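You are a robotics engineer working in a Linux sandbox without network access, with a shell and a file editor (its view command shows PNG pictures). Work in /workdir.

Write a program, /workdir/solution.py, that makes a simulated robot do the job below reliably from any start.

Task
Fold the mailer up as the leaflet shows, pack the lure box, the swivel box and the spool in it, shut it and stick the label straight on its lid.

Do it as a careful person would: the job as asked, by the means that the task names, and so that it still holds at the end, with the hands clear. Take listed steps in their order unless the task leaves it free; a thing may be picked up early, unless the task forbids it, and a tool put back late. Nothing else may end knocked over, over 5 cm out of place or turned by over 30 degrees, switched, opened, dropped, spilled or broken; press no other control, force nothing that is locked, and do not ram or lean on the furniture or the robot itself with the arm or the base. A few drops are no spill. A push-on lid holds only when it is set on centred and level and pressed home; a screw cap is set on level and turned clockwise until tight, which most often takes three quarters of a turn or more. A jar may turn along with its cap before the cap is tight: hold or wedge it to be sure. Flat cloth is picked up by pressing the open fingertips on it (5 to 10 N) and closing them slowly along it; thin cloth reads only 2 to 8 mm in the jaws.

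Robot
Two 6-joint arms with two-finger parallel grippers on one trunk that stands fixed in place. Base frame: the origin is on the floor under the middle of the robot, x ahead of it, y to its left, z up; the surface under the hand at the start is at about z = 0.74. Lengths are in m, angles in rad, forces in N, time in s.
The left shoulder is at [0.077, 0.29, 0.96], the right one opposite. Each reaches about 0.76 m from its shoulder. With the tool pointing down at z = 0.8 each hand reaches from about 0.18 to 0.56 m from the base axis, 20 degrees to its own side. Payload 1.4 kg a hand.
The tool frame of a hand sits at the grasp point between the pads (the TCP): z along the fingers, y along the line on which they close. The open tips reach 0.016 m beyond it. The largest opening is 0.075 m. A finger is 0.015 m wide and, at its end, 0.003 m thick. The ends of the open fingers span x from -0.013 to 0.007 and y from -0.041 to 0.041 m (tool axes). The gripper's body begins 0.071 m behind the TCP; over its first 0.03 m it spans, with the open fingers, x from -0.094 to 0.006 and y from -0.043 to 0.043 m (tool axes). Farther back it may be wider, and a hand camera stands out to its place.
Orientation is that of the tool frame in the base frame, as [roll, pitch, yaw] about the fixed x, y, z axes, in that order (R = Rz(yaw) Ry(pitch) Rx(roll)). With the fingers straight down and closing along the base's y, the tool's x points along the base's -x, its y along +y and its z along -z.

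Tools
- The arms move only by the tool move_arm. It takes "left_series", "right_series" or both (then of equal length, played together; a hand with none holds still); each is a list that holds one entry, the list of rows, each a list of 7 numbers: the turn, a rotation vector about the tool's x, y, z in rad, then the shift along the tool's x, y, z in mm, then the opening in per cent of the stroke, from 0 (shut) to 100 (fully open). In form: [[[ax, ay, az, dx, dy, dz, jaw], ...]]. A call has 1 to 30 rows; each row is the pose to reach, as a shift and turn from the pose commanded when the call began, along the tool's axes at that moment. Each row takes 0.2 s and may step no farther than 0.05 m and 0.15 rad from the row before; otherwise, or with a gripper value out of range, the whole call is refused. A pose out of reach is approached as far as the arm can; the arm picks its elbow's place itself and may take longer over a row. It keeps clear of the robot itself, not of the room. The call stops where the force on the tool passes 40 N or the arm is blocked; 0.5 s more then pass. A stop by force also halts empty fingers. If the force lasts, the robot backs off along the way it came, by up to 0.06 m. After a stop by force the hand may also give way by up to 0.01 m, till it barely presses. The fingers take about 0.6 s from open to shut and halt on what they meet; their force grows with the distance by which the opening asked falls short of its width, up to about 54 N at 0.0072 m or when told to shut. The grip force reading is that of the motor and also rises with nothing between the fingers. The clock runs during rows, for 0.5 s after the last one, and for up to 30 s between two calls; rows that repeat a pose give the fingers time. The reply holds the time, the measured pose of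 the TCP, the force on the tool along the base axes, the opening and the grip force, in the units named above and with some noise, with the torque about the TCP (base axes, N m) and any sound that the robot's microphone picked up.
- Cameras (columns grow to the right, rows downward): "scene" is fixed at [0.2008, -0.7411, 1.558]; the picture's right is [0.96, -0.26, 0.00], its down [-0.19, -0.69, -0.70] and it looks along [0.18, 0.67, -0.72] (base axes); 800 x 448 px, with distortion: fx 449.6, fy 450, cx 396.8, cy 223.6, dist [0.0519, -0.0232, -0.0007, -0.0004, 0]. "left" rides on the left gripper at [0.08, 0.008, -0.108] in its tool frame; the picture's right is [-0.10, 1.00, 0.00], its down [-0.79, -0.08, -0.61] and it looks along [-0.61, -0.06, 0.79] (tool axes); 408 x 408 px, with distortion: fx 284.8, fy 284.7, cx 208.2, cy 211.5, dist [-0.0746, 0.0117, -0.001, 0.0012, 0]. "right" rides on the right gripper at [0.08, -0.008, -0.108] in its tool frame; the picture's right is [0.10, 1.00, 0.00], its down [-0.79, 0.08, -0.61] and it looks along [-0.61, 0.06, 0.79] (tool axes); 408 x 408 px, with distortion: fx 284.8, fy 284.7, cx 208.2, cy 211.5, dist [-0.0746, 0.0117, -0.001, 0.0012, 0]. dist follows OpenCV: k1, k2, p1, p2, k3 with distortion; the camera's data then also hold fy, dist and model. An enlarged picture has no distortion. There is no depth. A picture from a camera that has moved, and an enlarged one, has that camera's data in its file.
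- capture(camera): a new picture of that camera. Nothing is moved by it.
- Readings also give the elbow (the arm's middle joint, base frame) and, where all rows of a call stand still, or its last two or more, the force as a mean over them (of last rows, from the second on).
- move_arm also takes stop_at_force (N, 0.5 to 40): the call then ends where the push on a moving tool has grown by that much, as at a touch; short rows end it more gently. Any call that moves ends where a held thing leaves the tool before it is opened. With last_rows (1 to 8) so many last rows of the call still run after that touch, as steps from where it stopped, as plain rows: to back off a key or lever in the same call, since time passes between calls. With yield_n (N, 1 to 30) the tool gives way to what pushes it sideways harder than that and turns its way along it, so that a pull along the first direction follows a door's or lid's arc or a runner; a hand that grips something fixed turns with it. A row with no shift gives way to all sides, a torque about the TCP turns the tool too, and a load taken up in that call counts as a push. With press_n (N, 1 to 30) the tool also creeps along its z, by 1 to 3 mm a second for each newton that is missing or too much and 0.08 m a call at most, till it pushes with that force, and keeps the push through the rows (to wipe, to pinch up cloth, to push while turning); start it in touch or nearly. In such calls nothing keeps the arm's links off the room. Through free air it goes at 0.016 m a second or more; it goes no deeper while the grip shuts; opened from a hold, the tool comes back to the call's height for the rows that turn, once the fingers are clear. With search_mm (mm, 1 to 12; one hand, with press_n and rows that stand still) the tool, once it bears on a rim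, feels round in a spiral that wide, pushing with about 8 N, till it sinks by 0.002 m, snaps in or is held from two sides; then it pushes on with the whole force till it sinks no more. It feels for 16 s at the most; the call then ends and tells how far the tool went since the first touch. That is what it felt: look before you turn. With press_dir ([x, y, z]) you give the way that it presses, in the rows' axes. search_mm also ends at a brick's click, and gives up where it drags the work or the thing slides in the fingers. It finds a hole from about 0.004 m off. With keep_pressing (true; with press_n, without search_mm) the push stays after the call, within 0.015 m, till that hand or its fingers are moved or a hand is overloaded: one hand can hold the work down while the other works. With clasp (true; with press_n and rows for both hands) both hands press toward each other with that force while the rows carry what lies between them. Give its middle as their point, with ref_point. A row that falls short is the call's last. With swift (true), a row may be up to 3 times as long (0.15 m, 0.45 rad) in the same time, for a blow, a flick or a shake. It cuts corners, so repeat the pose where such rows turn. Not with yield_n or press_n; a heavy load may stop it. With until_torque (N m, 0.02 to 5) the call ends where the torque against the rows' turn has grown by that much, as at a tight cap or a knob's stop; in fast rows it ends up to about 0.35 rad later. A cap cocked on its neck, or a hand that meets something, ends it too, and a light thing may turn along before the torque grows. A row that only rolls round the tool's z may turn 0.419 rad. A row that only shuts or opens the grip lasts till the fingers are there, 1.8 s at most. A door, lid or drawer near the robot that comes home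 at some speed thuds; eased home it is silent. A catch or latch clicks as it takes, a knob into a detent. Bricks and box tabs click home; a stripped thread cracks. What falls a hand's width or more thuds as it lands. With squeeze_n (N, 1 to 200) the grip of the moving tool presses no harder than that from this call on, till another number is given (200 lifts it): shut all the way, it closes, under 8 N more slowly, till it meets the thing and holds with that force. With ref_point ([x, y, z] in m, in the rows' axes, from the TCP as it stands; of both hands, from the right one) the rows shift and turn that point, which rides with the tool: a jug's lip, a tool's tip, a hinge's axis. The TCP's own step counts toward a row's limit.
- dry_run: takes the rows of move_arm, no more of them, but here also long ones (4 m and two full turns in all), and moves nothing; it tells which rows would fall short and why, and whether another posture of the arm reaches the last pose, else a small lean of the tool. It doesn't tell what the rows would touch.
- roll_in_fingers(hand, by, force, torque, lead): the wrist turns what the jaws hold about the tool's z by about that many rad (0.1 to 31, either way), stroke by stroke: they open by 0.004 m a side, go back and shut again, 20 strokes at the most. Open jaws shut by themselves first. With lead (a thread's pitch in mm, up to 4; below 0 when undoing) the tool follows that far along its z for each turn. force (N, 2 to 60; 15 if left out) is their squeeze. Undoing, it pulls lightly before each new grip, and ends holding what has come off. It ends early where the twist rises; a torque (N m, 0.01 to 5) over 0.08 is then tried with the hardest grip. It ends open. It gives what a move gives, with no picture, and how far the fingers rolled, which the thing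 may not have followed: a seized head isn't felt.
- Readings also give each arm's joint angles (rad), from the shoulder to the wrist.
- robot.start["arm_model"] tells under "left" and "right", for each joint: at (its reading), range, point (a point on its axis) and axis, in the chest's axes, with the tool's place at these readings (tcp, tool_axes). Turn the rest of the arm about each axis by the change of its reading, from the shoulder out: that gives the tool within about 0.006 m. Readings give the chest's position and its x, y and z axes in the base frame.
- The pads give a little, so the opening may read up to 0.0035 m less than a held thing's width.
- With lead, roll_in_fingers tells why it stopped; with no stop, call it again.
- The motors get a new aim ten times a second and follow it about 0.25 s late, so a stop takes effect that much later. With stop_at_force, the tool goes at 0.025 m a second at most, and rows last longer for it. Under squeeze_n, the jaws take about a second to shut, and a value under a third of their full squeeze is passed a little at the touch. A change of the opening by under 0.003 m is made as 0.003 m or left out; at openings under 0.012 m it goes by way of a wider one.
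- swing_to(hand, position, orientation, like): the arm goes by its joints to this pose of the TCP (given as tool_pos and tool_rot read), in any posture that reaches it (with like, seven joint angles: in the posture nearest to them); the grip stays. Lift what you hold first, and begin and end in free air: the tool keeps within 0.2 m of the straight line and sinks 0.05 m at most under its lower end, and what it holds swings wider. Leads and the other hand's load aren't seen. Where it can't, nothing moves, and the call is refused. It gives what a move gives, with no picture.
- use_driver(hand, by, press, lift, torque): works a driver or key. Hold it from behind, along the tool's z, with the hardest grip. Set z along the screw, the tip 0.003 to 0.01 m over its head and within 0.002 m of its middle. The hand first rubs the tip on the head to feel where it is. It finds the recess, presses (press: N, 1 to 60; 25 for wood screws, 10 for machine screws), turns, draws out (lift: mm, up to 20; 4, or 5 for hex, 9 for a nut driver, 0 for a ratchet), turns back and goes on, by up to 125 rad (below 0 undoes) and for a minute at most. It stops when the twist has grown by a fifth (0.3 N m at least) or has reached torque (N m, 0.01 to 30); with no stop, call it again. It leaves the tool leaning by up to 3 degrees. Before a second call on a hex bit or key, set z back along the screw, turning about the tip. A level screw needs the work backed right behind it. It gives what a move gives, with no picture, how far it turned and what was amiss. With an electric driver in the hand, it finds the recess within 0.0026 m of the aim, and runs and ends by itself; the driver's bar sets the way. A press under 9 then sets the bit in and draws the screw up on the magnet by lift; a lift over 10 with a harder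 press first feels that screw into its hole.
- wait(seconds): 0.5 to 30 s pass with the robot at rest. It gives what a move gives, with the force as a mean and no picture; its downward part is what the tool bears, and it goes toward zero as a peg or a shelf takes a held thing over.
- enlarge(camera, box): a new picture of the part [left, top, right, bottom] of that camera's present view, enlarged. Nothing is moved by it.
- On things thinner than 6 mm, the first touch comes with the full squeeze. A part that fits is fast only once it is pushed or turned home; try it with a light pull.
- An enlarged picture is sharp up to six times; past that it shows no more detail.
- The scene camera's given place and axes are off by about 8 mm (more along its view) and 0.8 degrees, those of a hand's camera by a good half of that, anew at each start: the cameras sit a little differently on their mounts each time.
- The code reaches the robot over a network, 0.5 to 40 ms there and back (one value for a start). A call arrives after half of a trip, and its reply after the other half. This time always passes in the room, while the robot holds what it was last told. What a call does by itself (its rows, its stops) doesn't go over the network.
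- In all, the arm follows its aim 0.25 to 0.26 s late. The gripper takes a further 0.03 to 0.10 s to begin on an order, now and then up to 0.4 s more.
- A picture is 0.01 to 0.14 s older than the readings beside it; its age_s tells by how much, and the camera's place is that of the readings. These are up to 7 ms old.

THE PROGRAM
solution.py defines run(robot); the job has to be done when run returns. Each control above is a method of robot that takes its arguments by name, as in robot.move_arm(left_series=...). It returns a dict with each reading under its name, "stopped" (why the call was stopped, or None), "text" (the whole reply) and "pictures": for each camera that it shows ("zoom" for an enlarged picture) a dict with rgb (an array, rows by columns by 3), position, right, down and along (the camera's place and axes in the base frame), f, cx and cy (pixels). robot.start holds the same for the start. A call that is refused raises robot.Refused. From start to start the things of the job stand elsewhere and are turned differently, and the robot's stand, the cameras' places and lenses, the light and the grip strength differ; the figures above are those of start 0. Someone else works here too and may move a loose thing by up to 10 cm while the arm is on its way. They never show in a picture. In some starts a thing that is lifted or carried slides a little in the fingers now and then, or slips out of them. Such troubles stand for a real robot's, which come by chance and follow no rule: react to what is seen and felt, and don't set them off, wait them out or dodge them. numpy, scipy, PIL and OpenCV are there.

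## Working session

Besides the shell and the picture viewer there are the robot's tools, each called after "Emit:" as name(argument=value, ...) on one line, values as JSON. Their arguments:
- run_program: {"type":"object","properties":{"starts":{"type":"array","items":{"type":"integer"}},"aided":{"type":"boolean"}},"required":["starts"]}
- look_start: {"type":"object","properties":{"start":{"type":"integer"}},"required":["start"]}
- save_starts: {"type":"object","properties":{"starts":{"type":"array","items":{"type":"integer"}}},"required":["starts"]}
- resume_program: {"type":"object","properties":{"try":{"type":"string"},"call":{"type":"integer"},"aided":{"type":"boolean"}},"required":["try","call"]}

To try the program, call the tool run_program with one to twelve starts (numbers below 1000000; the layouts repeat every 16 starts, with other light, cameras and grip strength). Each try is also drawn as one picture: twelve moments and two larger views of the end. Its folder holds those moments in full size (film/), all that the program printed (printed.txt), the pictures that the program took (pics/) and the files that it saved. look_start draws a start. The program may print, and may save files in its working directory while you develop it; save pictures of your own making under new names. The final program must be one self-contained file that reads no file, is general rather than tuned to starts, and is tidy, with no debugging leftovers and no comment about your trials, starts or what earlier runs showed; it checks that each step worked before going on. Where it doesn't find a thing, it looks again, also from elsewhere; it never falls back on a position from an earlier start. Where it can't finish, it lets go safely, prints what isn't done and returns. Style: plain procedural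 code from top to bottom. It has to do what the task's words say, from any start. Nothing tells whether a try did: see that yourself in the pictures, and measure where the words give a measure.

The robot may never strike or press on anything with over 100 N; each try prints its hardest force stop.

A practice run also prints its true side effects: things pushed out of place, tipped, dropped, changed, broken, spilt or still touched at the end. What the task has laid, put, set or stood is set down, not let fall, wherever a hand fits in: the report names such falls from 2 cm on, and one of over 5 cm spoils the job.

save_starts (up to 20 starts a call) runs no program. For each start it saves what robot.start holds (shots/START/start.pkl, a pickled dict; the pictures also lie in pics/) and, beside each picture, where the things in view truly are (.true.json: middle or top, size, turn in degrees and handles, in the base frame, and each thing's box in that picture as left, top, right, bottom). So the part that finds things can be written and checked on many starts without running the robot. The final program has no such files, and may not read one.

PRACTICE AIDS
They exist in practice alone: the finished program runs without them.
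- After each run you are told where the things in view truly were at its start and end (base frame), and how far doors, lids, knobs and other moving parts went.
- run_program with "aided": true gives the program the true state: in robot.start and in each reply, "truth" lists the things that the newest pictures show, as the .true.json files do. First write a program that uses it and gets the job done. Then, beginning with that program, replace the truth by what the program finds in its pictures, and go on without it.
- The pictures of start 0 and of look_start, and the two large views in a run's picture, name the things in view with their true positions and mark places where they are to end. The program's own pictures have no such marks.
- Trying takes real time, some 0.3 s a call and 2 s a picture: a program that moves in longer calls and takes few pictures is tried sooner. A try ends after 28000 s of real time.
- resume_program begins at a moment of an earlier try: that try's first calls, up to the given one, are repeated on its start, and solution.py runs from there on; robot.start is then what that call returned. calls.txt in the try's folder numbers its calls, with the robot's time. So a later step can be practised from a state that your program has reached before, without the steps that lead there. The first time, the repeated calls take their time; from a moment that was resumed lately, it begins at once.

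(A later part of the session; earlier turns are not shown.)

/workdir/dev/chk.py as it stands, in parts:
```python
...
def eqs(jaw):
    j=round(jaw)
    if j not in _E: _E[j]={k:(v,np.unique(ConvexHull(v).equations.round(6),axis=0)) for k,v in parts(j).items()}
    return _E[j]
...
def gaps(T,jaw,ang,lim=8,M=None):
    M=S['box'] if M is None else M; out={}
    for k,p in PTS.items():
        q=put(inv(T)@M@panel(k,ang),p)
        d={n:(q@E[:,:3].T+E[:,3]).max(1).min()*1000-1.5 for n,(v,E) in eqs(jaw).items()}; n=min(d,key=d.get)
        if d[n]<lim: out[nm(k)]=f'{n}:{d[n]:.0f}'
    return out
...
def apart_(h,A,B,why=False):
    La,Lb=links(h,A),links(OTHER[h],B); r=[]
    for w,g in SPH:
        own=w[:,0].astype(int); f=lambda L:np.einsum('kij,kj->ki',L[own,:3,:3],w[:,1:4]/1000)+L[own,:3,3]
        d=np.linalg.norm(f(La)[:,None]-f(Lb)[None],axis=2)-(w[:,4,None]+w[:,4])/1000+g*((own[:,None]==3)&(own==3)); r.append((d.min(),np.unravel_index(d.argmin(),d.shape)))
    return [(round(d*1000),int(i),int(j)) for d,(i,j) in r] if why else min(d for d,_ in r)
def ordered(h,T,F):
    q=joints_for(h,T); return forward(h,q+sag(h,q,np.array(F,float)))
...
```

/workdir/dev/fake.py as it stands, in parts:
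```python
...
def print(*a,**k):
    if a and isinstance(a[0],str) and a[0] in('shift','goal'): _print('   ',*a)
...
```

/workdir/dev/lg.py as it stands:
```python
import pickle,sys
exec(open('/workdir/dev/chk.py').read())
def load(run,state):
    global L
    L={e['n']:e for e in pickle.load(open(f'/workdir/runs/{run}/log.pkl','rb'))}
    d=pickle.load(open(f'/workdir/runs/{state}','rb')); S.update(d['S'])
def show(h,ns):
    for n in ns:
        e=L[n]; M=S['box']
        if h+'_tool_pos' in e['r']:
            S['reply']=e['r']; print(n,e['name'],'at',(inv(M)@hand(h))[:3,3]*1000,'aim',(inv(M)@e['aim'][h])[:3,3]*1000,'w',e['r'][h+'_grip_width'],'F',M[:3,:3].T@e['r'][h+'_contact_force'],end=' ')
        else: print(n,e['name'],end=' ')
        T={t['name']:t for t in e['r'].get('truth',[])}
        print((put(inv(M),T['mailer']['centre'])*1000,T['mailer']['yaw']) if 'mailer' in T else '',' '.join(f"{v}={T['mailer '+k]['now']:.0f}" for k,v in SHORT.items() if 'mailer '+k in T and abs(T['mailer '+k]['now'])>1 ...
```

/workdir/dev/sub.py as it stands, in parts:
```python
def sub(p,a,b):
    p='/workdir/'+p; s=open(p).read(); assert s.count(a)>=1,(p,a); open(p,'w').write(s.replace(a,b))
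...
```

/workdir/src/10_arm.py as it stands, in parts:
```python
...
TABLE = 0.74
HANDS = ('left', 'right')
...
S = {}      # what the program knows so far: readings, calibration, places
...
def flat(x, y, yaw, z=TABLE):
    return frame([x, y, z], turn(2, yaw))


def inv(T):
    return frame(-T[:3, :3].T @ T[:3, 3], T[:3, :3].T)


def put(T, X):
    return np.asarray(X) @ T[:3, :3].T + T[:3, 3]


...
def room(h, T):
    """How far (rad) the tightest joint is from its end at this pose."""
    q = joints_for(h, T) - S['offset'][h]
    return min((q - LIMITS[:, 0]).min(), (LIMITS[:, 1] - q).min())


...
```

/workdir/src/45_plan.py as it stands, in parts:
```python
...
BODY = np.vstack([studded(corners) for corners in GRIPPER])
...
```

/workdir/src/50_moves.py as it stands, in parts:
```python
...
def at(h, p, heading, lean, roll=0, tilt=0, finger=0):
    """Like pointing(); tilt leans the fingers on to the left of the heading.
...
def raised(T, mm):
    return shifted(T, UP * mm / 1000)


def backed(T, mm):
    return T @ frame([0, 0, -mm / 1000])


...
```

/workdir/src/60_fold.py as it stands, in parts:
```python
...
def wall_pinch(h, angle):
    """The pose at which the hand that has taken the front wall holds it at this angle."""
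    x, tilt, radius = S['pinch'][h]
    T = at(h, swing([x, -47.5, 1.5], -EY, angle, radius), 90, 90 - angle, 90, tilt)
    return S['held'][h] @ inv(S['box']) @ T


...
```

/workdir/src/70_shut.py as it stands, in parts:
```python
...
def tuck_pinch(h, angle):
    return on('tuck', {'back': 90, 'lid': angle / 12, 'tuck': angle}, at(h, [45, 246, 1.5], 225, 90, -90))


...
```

```bash
cd /workdir && cat > /tmp/a.py <<'E'
exec(open('/workdir/dev/lg.py').read())
load('071_start13','071_start13/state_H2.pkl')
show('left',range(236,243)); show('right',range(236,243)); print(L[239]['r']['text'][:1500])
load('071_start0','071_start0/state_wings.pkl')
ang=dict(S['angles']); ang.update({('wing',1):88,('wing',-1):88,'lid':0,'tuck':0,'front':90,'back':90})
for yaw in (-48,-60,-70):
  S['box']=flat(0.45,0.04,np.radians(yaw)); S['held']={h:S['box'] for h in HANDS}
  print(yaw,[round(np.degrees(room('left',tuck_pinch('left',t)))) for t in (0,40,60,70,78)])
  for p in ((28,20,52),(45,20,52),(55,25,52),(45,33,52),(45,45,55),(55,45,55),(60,55,58),(62,10,52)):
    S['pinch']={'right':p}; T=wall_pinch('right',90); O=ordered('right',T,[0,0,-13])
    P=np.vstack([a+(b-a)*t for v,_ in eqs(0).values() for a in v for b in v for t in (0,.25,.5)])
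    d=[min((put(inv(tuck_pinch('left',t))@T,P)@E[:,:3].T+E[:,3]).max(1).min() for _,E in eqs(0).values())*1000 for t in (0,40,60,78)]
    print('  ',p,'room %.0f'%np.degrees(room('right',T)),'ap',[round(1000*apart_('left',tuck_pinch('left',t),O)) for t in (0,40,60,78)],np.round(d),gaps(T,0,ang,15),gaps(T,0,{**ang,'tuck':78,'lid':7},15).get('tuck'), gaps(backed(T,45),50,ang,12))
E
python3 /tmp/a.py
```

```text
236 move_arm at [-54.6 -46.9  40.9] aim [-46.5 -48.1  42.5] w 0.0023 F [-5.7  1.1 14.8] (array([-25.7,   6.6,   2. ]), -102.0) F=89 B=26 lfe=89 lbe=89 lO=90 lT=87 lI=92 rfe=90 rO=9 rT=6 rI=5
237 capture (array([-25.7,   6.6,   2. ]), -102.0) F=89 B=26 lbe=89 lO=90 lT=87 lI=92 rfe=90 rO=9 rT=6 rI=5
238 move_arm at [-54.3 -46.9  40.7] aim [-46.5 -48.1  42.5] w 0.0023 F [-3.8  1.6 16. ] (array([-25.5,   5.6,   1. ]), -102.0) F=89 lbe=89 lO=90 lT=87 lI=92 rfe=90 rbe=83 rO=83 rT=90 rI=15
239 move_arm at [-52.5 -45.1  42.6] aim [-46.5 -48.1  42.5] w 0.0023 F [-0.2  0.4  1.4] (array([-24.5,   5.9,   1. ]), -102.0) F=89 lbe=89 lO=90 lT=87 lI=92 rfe=89 rbe=89 rO=89 rT=86 rI=81
240 swing_to at [-52.6 -44.7  43. ] aim [-46.5 -48.1  42.5] w 0.0023 F [-0.7 -0.4  0.8] (array([-24.5,   5.9,   1. ]), -102.0) F=89 lbe=89 lO=90 lT=87 lI=92 rfe=89 rbe=89 rO=89 rT=86 rI=81
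241 capture (array([-24.5,   5.9,   1. ]), -102.0) F=89 lfe=89 lO=90 lT=87 lI=92 rfe=89 rbe=89 rO=89 rT=86 rI=81
242 capture (array([-24.5,   5.9,   1. ]), -102.0) F=89 B=26 lfe=89 lbe=89 lO=90 lT=87 rfe=89 rbe=89 rO=89 rT=86 rI=81
236 move_arm at [231.2   1.1  17.5] aim [240.1  -1.1  16.5] w 0.0 F [ 2.9 -2.1  1.3] (array([-25.7,   6.6,   2. ]), -102.0) F=89 B=26 lfe=89 lbe=89 lO=90 lT=87 lI=92 rfe=90 rO=9 rT=6 rI=5
237 capture (array([-25.7,   6.6,   2. ]), -102.0) F=89 B=26 lbe=89 lO=90 lT=87 lI=92 rfe=90 rO=9 rT=6 rI=5
238 move_arm at [71.5 -3.8 70.5] aim [89.4  0.  25.7] w 0.0619 F [0.  0.2 4.6] (array([-25.5,   5.6,   1. ]), -102.0) F=89 lbe=89 lO=90 lT=87 lI=92 rfe=90 rbe=83 rO=83 rT=90 rI=15
239 move_arm at [77.7 -1.2 29.9] aim [89.4  0.  25.7] w 0.0201 F [ 1.1 -1.2  3.7] (array([-24.5,   5.9,   1. ]), -102.0) F=89 lbe=89 lO=90 lT=87 lI=92 rfe=89 rbe=89 rO=89 rT=86 rI=81
240 swing_to at [77.  -2.  29.9] aim [89.4  0.  25.7] w 0.0201 F [ 0.6 -0.6  1.4] (array([-24.5,   5.9,   1. ]), -102.0) F=89 lbe=89 lO=90 lT=87 lI=92 rfe=89 rbe=89 rO=89 rT=86 rI=81
241 capture (array([-24.5,   5.9,   1. ]), -102.0) F=89 lfe=89 lO=90 lT=87 lI=92 rfe=89 rbe=89 rO=89 rT=86 rI=81
242 capture (array([-24.5,   5.9,   1. ]), -102.0) F=89 B=26 lfe=89 lbe=89 lO=90 lT=87 rfe=89 rbe=89 rO=89 rT=86 rI=81
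time: 456.6
left_tool_pos: [0.4097, 0.1021, 0.794]
left_tool_rot: [-3.102, 0.567, 1.424]
left_contact_force: [0.4, 0.1, 1.4]
left_wrist_torque: [-0.11, -0.1, -0.04]
left_grip_width: 0.0023
left_grip_force: 50.6
left_joint angles: [0.384, 0.632, 0.0, 1.775, 0.63, 1.011, -1.314]
left_elbow: [0.223, 0.234, 1.173]
right_tool_pos: [0.4146, -0.0335, 0.7901]
right_tool_rot: [2.991, 0.527, 2.799]
right_contact_force: [-1.4, -0.8, 3.7]
right_wrist_torque: [0.02, -0.06, -0.02]
right_grip_width: 0.0201
right_grip_force: 7.1
right_joint angles: [0.703, 0.604, 0.0, 1.869, 0.25, 1.934, 0.927]
right_elbow: [0.19, -0.19, 1.1769]
right joints allow a turn about the tool's z of: [1.047, -1.745]
chest position: [0.0001, -0.0002, 0.96]
chest axes: [[1.0, 0.0, 0.0001], [0.0, 1.0, 0.0], [-0.0001, 0.0, 1.0]]
stopped in row 15 (right hand): the held thing left the tool; the commanded pose is now the measured one
-48 [66, 44, 36, 26, 7]
   (28, 20, 52) room 18 ap [39, 2, 6, -13] [50. 17. 11.  2.] {'front': 'f-1:-2', 'wing+1': 'body:12'} body:-21 {}
   (45, 20, 52) room 16 ap [44, 11, 15, -6] [51. 28. 24. 19.] {'front': 'f+1:-2', 'wing+1': 'body:-2'} body:-21 {'wing+1': 'F-1:0'}
   (55, 25, 52) room 12 ap [54, 32, 18, 5] [51. 45. 40. 38.] {'front': 'f+1:-2', 'top+1': 'f-1:12', 'inner+1': 'f-1:12', 'wing+1': 'body:-5'} body:-21 {'top+1': 'f-1:12', 'inner+1': 'f-1:12', 'wing+1': 'F-1:-1'}
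   (45, 33, 52) room 9 ap [63, 42, 16, 13] [55. 48. 44. 43.] {'front': 'f+1:-2', 'wing+1': 'body:-8'} body:-21 {'wing+1': 'F-1:-2'}
   (45, 45, 55) room 1 ap [96, 48, 17, 35] [75. 70. 68. 68.] {'front': 'f+1:-2', 'front_ear+1': 'f-1:13', 'outer+1': 'F-1:14', 'top+1': 'F-1:8', 'inner+1': 'F-1:8', 'wing+1': 'body:-2'} body:-15 {'top+1': 'f-1:8', 'inner+1': 'f-1:8', 'wing+1': 'F-1:1'}
   (55, 45, 55) room -1 ap [105, 50, 19, 36] [85. 80. 78. 78.] {'front': 'f+1:-2', 'front_ear+1': 'f-1:6', 'outer+1': 'F-1:7', 'top+1': 'F-1:1', 'inner+1': 'F-1:1', 'wing+1': 'body:4'} body:-11 {'front_ear+1': 'f-1:8', 'outer+1': 'f-1:7', 'top+1': 'f-1:6', 'inner+1': 'f-1:8', 'wing+1': 'F-1:3'}
   (60, 55, 58) room -20 ap [133, 47, 27, 24] [110. 103. 100.  97.] {'front': 'F-1:-2', 'front_ear+1': 'F-1:-1', 'outer+1': 'F-1:-1', 'top+1': 'F-1:-4', 'inner+1': 'F-1:-3', 'wing+1': 'F-1:11'} F-1:1 {'front_ear+1': 'f-1:12', 'outer+1': 'f-1:8', 'top+1': 'f-1:8', 'wing+1': 'f-1:10'}
   (62, 10, 52) room 18 ap [41, 6, 3, -13] [51. 27. 23. 17.] {'front': 'f-1:-2', 'top+1': 'f-1:13', 'inner+1': 'f-1:13', 'wing+1': 'body:-2'} body:-21 {'wing+1': 'F-1:0'}
-60 [60, 41, 29, 18, -1]
   (28, 20, 52) room 32 ap [36, 20, 13, -4] [50. 17. 11.  2.] {'front': 'f-1:-2', 'wing+1': 'body:12'} body:-21 {}
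   (45, 20, 52) room 30 ap [54, 25, 27, 2] [51. 28. 24. 19.] {'front': 'f-1:-2', 'wing+1': 'body:-2'} body:-21 {'wing+1': 'F-1:0'}
   (55, 25, 52) room 26 ap [67, 40, 43, 11] [51. 45. 40. 38.] {'front': 'f-1:-2', 'top+1': 'f-1:12', 'inner+1': 'f-1:12', 'wing+1': 'body:-5'} body:-21 {'top+1': 'f-1:12', 'inner+1': 'f-1:12', 'wing+1': 'F-1:-1'}
   (45, 33, 52) room 24 ap [74, 52, 55, 16] [55. 48. 44. 43.] {'front': 'f-1:-2', 'wing+1': 'body:-8'} body:-21 {'wing+1': 'F-1:-2'}
   (45, 45, 55) room 18 ap [99, 85, 84, 31] [75. 70. 68. 68.] {'front': 'f-1:-2', 'front_ear+1': 'f-1:13', 'outer+1': 'F-1:14', 'top+1': 'F-1:8', 'inner+1': 'F-1:8', 'wing+1': 'body:-2'} body:-15 {'top+1': 'f-1:8', 'inner+1': 'f-1:8', 'wing+1': 'F-1:1'}
   (55, 45, 55) room 16 ap [107, 94, 87, 35] [85. 80. 78. 78.] {'front': 'F-1:-2', 'front_ear+1': 'f-1:6', 'outer+1': 'F-1:7', 'top+1': 'F-1:1', 'inner+1': 'F-1:1', 'wing+1': 'body:4'} body:-11 {'front_ear+1': 'f-1:8', 'outer+1': 'f-1:7', 'top+1': 'f-1:6', 'inner+1': 'f-1:8', 'wing+1': 'F-1:3'}
   (60, 55, 58) room 8 ap [138, 99, 89, 52] [110. 103. 100.  97.] {'front': 'F-1:-2', 'front_ear+1': 'F-1:-1', 'outer+1': 'F-1:-1', 'top+1': 'F-1:-4', 'inner+1': 'F-1:-3', 'wing+1': 'F-1:11'} F-1:1 {'front_ear+1': 'f-1:12', 'outer+1': 'f-1:8', 'top+1': 'f-1:8', 'wing+1': 'f-1:10'}
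   (62, 10, 52) room 31 ap [37, 21, 18, -4] [51. 27. 23. 17.] {'front': 'f-1:-2', 'top+1': 'f-1:13', 'inner+1': 'f-1:13', 'wing+1': 'body:-2'} body:-21 {'wing+1': 'F-1:0'}
-70 [51, 40, 25, 14, -5]
   (28, 20, 52) room 40 ap [21, 24, 10, 10] [50. 17. 11.  2.] {'front': 'f-1:-2', 'wing+1': 'body:12'} body:-21 {}
   (45, 20, 52) room 40 ap [39, 41, 25, 16] [51. 28. 24. 19.] {'front': 'f-1:-2', 'wing+1': 'body:-2'} body:-21 {'wing+1': 'F-1:0'}
   (55, 25, 52) room 39 ap [69, 54, 46, 25] [51. 45. 40. 38.] {'front': 'f-1:-2', 'top+1': 'f-1:12', 'inner+1': 'f-1:12', 'wing+1': 'body:-5'} body:-21 {'top+1': 'f-1:12', 'inner+1': 'f-1:12', 'wing+1': 'F-1:-1'}
   (45, 33, 52) room 37 ap [88, 64, 60, 30] [55. 48. 44. 43.] {'front': 'f-1:-2', 'wing+1': 'body:-8'} body:-21 {'wing+1': 'F-1:-2'}
   (45, 45, 55) room 33 ap [111, 93, 95, 42] [75. 70. 68. 68.] {'front': 'f-1:-2', 'front_ear+1': 'f-1:13', 'outer+1': 'F-1:14', 'top+1': 'F-1:8', 'inner+1': 'F-1:8', 'wing+1': 'body:-2'} body:-15 {'top+1': 'f-1:8', 'inner+1': 'f-1:8', 'wing+1': 'F-1:1'}
   (55, 45, 55) room 31 ap [118, 101, 103, 46] [85. 80. 78. 78.] {'front': 'F-1:-2', 'front_ear+1': 'f-1:6', 'outer+1': 'F-1:7', 'top+1': 'F-1:1', 'inner+1': 'F-1:1', 'wing+1': 'body:4'} body:-11 {'front_ear+1': 'f-1:8', 'outer+1': 'f-1:7', 'top+1': 'f-1:6', 'inner+1': 'f-1:8', 'wing+1': 'F-1:3'}
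   (60, 55, 58) room 26 ap [144, 131, 133, 58] [110. 103. 100.  97.] {'front': 'F-1:-2', 'front_ear+1': 'F-1:-1', 'outer+1': 'F-1:-1', 'top+1': 'F-1:-4', 'inner+1': 'F-1:-3', 'wing+1': 'F-1:11'} F-1:1 {'front_ear+1': 'f-1:12', 'outer+1': 'f-1:8', 'top+1': 'f-1:8', 'wing+1': 'f-1:10'}
   (62, 10, 52) room 36 ap [22, 26, 18, 10] [51. 27. 23. 17.] {'front': 'f-1:-2', 'top+1': 'f-1:13', 'inner+1': 'f-1:13', 'wing+1': 'body:-2'} body:-21 {'wing+1': 'F-1:0'}
```

```bash
cd /workdir && cat > /tmp/a.py <<'E'
exec(open('/workdir/dev/lg.py').read())
import glob
for f in sorted(glob.glob('runs/0[67]*_start*/log.pkl')):
    if f<'runs/068': continue
    Lg=pickle.load(open(f,'rb')); last={}
    for e in Lg:
        r=e['r']
        for t in r.get('truth',[]):
            n=t['name']
            if n.startswith('mailer ') or 'centre' not in t: continue
            c=np.array(t['centre'])
            if n in last and np.linalg.norm(c-last[n][0])>0.015 and 'left_tool_pos' in r:
                d=min(np.linalg.norm(np.array(r[h+'_tool_pos'])-c) for h in HANDS)
                if n!='mailer' and r['left_grip_width']>0.06 and abs(c[2]-last[n][0][2])<0.003: print(f[5:16],n,'call',last[n][1],'->',e['n'],'t',r['time'],(last[n][0]*1000).round(),(c*1000).round(),'hand dist %.0f'%(d*1000))
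            last[n]=(c,e['n'])
load('071_start0','071_start0/state_wings.pkl')
ang=dict(S['angles']); ang.update({('wing',1):86,('wing',-1):88,'lid':0,'tuck':0,'front':90,'back':90})
for yaw in (-48,-60):
  S['box']=flat(0.45,0.04,np.radians(yaw))
  for hd,lean,roll in ((150,52,0),(150,45,0),(135,50,0),(120,50,0),(150,55,-90),(150,55,90),(120,55,90),(120,55,-90)):
    T=at('right',[88,-30,78],hd,lean,roll); O=ordered('right',T,[0,0,-14])
    print('  ',yaw,hd,lean,roll,'room %.0f'%np.degrees(room('right',T)),'z %.0f'%((put(T,BODY)[:,2].min()-TABLE)*1000),'ap',[round(1000*apart_('left',tuck_pinch('left',t),O)) for t in (0,40,60,78)],{k:v for k,v in gaps(T,0,{**ang,'tuck':78,'lid':7},15).items() if k[:3] in('win','tuc','lid')},gaps(raised(T,25),0,ang,15).get('wing+1'))
E
python3 /tmp/a.py
```

```text
068_start10 lure box call 50 -> 51 t 85.5 [391. 199. 748.] [428. 233. 749.] hand dist 77
068_start10 lure box call 51 -> 52 t 87.5 [428. 233. 749.] [444. 249. 748.] hand dist 80
071_start0/ spool call 377 -> 378 t 765.1 [455.  26. 752.] [480.  34. 752.] hand dist 77
071_start12 spool call 63 -> 64 t 114.5 [338. 221. 748.] [384. 271. 748.] hand dist 93
   -48 150 52 0 room 34 z 66 ap [154, 83, 66, 45] {'wing+1': 'F-1:2'} f-1:5
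   -48 150 45 0 room 36 z 84 ap [133, 79, 61, 37] {'tuck': 'F-1:6', 'wing+1': 'F-1:-4'} f-1:4
   -48 135 50 0 room 44 z 71 ap [149, 99, 87, 38] {'wing+1': 'F-1:1'} f-1:6
   -48 120 50 0 room 53 z 71 ap [149, 110, 87, 34] {'tuck': 'F+1:9', 'wing+1': 'F-1:2'} f-1:7
   -48 150 55 -90 room 22 z 83 ap [157, 79, 57, 75] {} f+1:9
   -48 150 55 90 room -62 z 83 ap [191, 98, 85, 57] {} f-1:9
   -48 120 55 90 room -11 z 83 ap [195, 107, 98, 32] {} f-1:13
   -48 120 55 -90 room 45 z 83 ap [199, 104, 94, 56] {} f+1:13
   -60 150 52 0 room 41 z 66 ap [163, 143, 134, 53] {'wing+1': 'F-1:2'} f-1:5
   -60 150 45 0 room 48 z 84 ap [142, 125, 118, 47] {'tuck': 'F-1:6', 'wing+1': 'F-1:-4'} f-1:4
   -60 135 50 0 room 51 z 71 ap [163, 128, 110, 50] {'wing+1': 'F-1:1'} f-1:6
   -60 120 50 0 room 58 z 71 ap [162, 123, 94, 45] {'tuck': 'F+1:9', 'wing+1': 'F-1:2'} f-1:7
   -60 150 55 -90 room 37 z 83 ap [193, 137, 126, 73] {} f+1:9
   -60 150 55 90 room -39 z 83 ap [210, 154, 146, 61] {} f-1:9
   -60 120 55 90 room 4 z 83 ap [178, 143, 128, 32] {} f-1:13
   -60 120 55 -90 room 54 z 83 ap [212, 153, 145, 62] {} f+1:13
```

```bash
cd /workdir && cat > /tmp/a.py <<'E'
exec(open('/workdir/dev/lg.py').read())
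for run,a,b,name in (('071_start0',256,278,'spool'),('071_start12',58,72,'spool'),('071_start3',54,62,'swivel box'),('068_start10',47,54,'lure box')):
    print(run)
    for e in pickle.load(open(f'runs/{run}/log.pkl','rb')):
        if a<=e['n']<=b:
            r=e['r']; T={t['name']:t for t in r.get('truth',[])}
            print(' ',e['n'],e['name'],e['args'],r.get('time'),np.round(np.array(r.get('left_tool_pos',[0]))*1000),r.get('left_grip_width'),r.get('left_grip_force'),(np.round(np.array(T[name]['centre'])*1000),T[name].get('tilt')) if name in T else '',r.get('stopped') or '')
E
python3 /tmp/a.py
```

```text
071_start0
  256 move_arm {} 512.2 [583. 337. 842.] 0.075 0.0 (array([593., 387., 748.]), 0) 
  257 capture {'camera': 'left'} None [0] None None (array([593., 387., 748.]), 0) 
  258 move_arm {} 513.6 [587. 374. 792.] 0.075 0.1 (array([593., 387., 748.]), 0) 
  259 move_arm {} 515.5 [590. 374. 758.] 0.075 0.0 (array([593., 387., 748.]), 0) 
  260 move_arm {} 516.7 [590. 374. 763.] 0.075 0.1 (array([593., 387., 748.]), 0) 
  261 move_arm {'squeeze_n': 20} 522.8 [596. 374. 775.] 0.0 25.3 (array([600., 407., 748.]), 0) 
  262 move_arm {'squeeze_n': 200} 524.7 [596. 374. 775.] 0.0749 0.2 (array([600., 407., 748.]), 0) 
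  263 move_arm {} 525.9 [596. 374. 817.] 0.0749 0.2 (array([600., 407., 748.]), 0) 
  264 move_arm {} 529.2 [549. 379. 881.] 0.0749 0.0 (array([600., 407., 748.]), 0) 
  265 capture {'camera': 'left'} None [0] None None (array([600., 407., 748.]), 0) 
  266 move_arm {} 532.1 [582. 360. 840.] 0.0749 0.1 (array([600., 407., 748.]), 0) 
  267 move_arm {} 533.0 [583. 361. 841.] 0.0749 0.0 (array([600., 407., 748.]), 0) 
  268 capture {'camera': 'left'} None [0] None None (array([600., 407., 748.]), 0) 
  269 move_arm {} 534.6 [595. 395. 793.] 0.0749 0.1 (array([600., 407., 748.]), 0) 
  270 move_arm {} 536.5 [594. 395. 757.] 0.0747 0.1 (array([600., 407., 748.]), 0) 
  271 move_arm {} 537.7 [596. 395. 762.] 0.0749 0.1 (array([600., 407., 748.]), 0) 
  272 move_arm {'squeeze_n': 20} 540.8 [597. 394. 769.] 0.0525 16.3 (array([603., 408., 750.]), 2) 
  273 move_arm {} 542.5 [596. 395. 812.] 0.0525 16.3 (array([601., 408., 792.]), 2) 
  274 move_arm {} 545.8 [446. 284. 812.] 0.0525 16.7 (array([459., 283., 795.]), 1) 
  275 move_arm {} 550.6 [420.  24. 844.] 0.0525 16.6 (array([432.,  21., 825.]), 1) 
  276 move_arm {} 553.3 [421.  22. 770.] 0.0525 16.6 (array([434.,  20., 752.]), 1) 
  277 move_arm {'squeeze_n': 200} 555.0 [421.  23. 769.] 0.0634 0.0 (array([433.,  18., 751.]), 0) 
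  278 move_arm {} 557.4 [405.  24. 883.] 0.0634 0.1 (array([435.,  18., 751.]), 0) 
071_start12
  58 move_arm {} 104.6 [543. 427. 810.] 0.0701 0.1 (array([338., 221., 748.]), 0) 
  59 move_arm {} 107.4 [511. 419. 882.] 0.075 0.0 (array([338., 221., 748.]), 0) 
  60 capture {'camera': 'left'} None [0] None None (array([338., 221., 748.]), 0) 
  61 move_arm {} 112.2 [307. 185. 840.] 0.075 0.1 (array([338., 221., 748.]), 0) 
  62 move_arm {} 113.1 [311. 185. 841.] 0.075 0.0 (array([338., 221., 748.]), 0) 
  63 capture {'camera': 'left'} None [0] None None (array([338., 221., 748.]), 0) 
  64 move_arm {} 114.5 [326. 213. 792.] 0.075 0.1 (array([384., 271., 748.]), 0) 
  65 move_arm {} 116.5 [326. 214. 755.] 0.0748 0.1 (array([384., 271., 748.]), 0) 
  66 move_arm {} 117.4 [334. 210. 762.] 0.075 0.1 (array([384., 271., 748.]), 0) 
  67 move_arm {'squeeze_n': 20} 122.3 [334. 210. 762.] 0.0 10.0 (array([384., 271., 748.]), 0) 
  68 move_arm {'squeeze_n': 200} 124.3 [334. 210. 762.] 0.075 0.1 (array([384., 271., 748.]), 0) 
  69 move_arm {} 125.4 [337. 209. 812.] 0.075 0.1 (array([384., 271., 748.]), 0) 
  70 move_arm {} 128.8 [320. 226. 888.] 0.075 0.0 (array([384., 271., 748.]), 0) 
  71 capture {'camera': 'left'} None [0] None None (array([384., 271., 748.]), 0) 
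  72 move_arm {} 133.7 [372. 226. 840.] 0.075 0.0 (array([384., 271., 748.]), 0) 
071_start3
  54 capture {'camera': 'left'} None [0] None None (array([541., 171., 748.]), 0) 
  55 move_arm {} 92.4 [547. 175. 792.] 0.07 0.0 (array([541., 171., 748.]), 0) 
  56 move_arm {} 94.4 [544. 176. 755.] 0.0697 0.1 (array([541., 171., 748.]), 0) 
  57 move_arm {} 95.5 [545. 176. 762.] 0.07 0.0 (array([541., 171., 748.]), 0) 
  58 move_arm {'squeeze_n': 20} 99.2 [547. 175. 767.] 0.0409 16.3 (array([543., 171., 748.]), 0) 
  59 move_arm {} 100.7 [547. 175. 809.] 0.0319 0.1 (array([545., 172., 748.]), 0) stopped in row 3 (left hand): the held thing left the tool; the commanded pose is now the measured one
  60 swing_to {'hand': 'left', 'position': [0.5471, 0.1754, 0.8091], 'orientation': [3.1019999999999994, 0.5830000000000002, 1.6009999999999998]} 101.5 [547. 176. 809.] 0.0199 0.1 (array([545., 172., 748.]), 0) 
  61 capture {'camera': 'left'} None [0] None None (array([545., 172., 748.]), 0) 
  62 capture {'camera': 'right'} None [0] None None (array([545., 172., 748.]), 0) 
068_start10
  47 move_arm {} 75.7 [248. 331. 966.] 0.075 0.0 (array([391., 199., 748.]), 0) 
  48 move_arm {} 83.1 [365. 213. 855.] 0.075 0.0 (array([391., 199., 748.]), 0) 
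  49 move_arm {} 84.0 [371. 211. 856.] 0.075 0.0 (array([391., 199., 748.]), 0) 
  50 capture {'camera': 'left'} None [0] None None (array([391., 199., 748.]), 0) 
  51 move_arm {} 85.5 [392. 190. 802.] 0.064 0.1 (array([428., 233., 749.]), 0) 
  52 move_arm {} 87.5 [391. 190. 762.] 0.064 0.1 (array([444., 249., 748.]), 0) 
  53 move_arm {} 88.5 [394. 190. 766.] 0.064 0.0 (array([444., 249., 748.]), 0) 
  54 move_arm {'squeeze_n': 20} 93.0 [395. 189. 768.] 0.0 25.7 (array([444., 249., 748.]), 0) 
```

```bash
cd /workdir && cp -r src src_071 && cat > /tmp/ed.py <<'E'
exec(open('/workdir/dev/sub.py').read())
import inspect
print(inspect.getsource(cut) if False else open('/workdir/dev/sub.py').read())
E
python3 /tmp/ed.py; cat dev/mk.sh
```

```text
def sub(p,a,b):
    p='/workdir/'+p; s=open(p).read(); assert s.count(a)>=1,(p,a); open(p,'w').write(s.replace(a,b))
def cut(p,a,b,new):
    p='/workdir/'+p; s=open(p).read(); i=s.index(a); j=s.index(b,i) if b else len(s); open(p,'w').write(s[:i]+new+s[j:])

#!/bin/bash
cd /workdir; cat src/[1-8]*.py dev/dbg.py "$@" > solution.py; python3 -m pyflakes solution.py 2>/dev/null | grep -v "imported but\|redefinition" ; python3 -c "import ast;ast.parse(open('solution.py').read())"; date
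```

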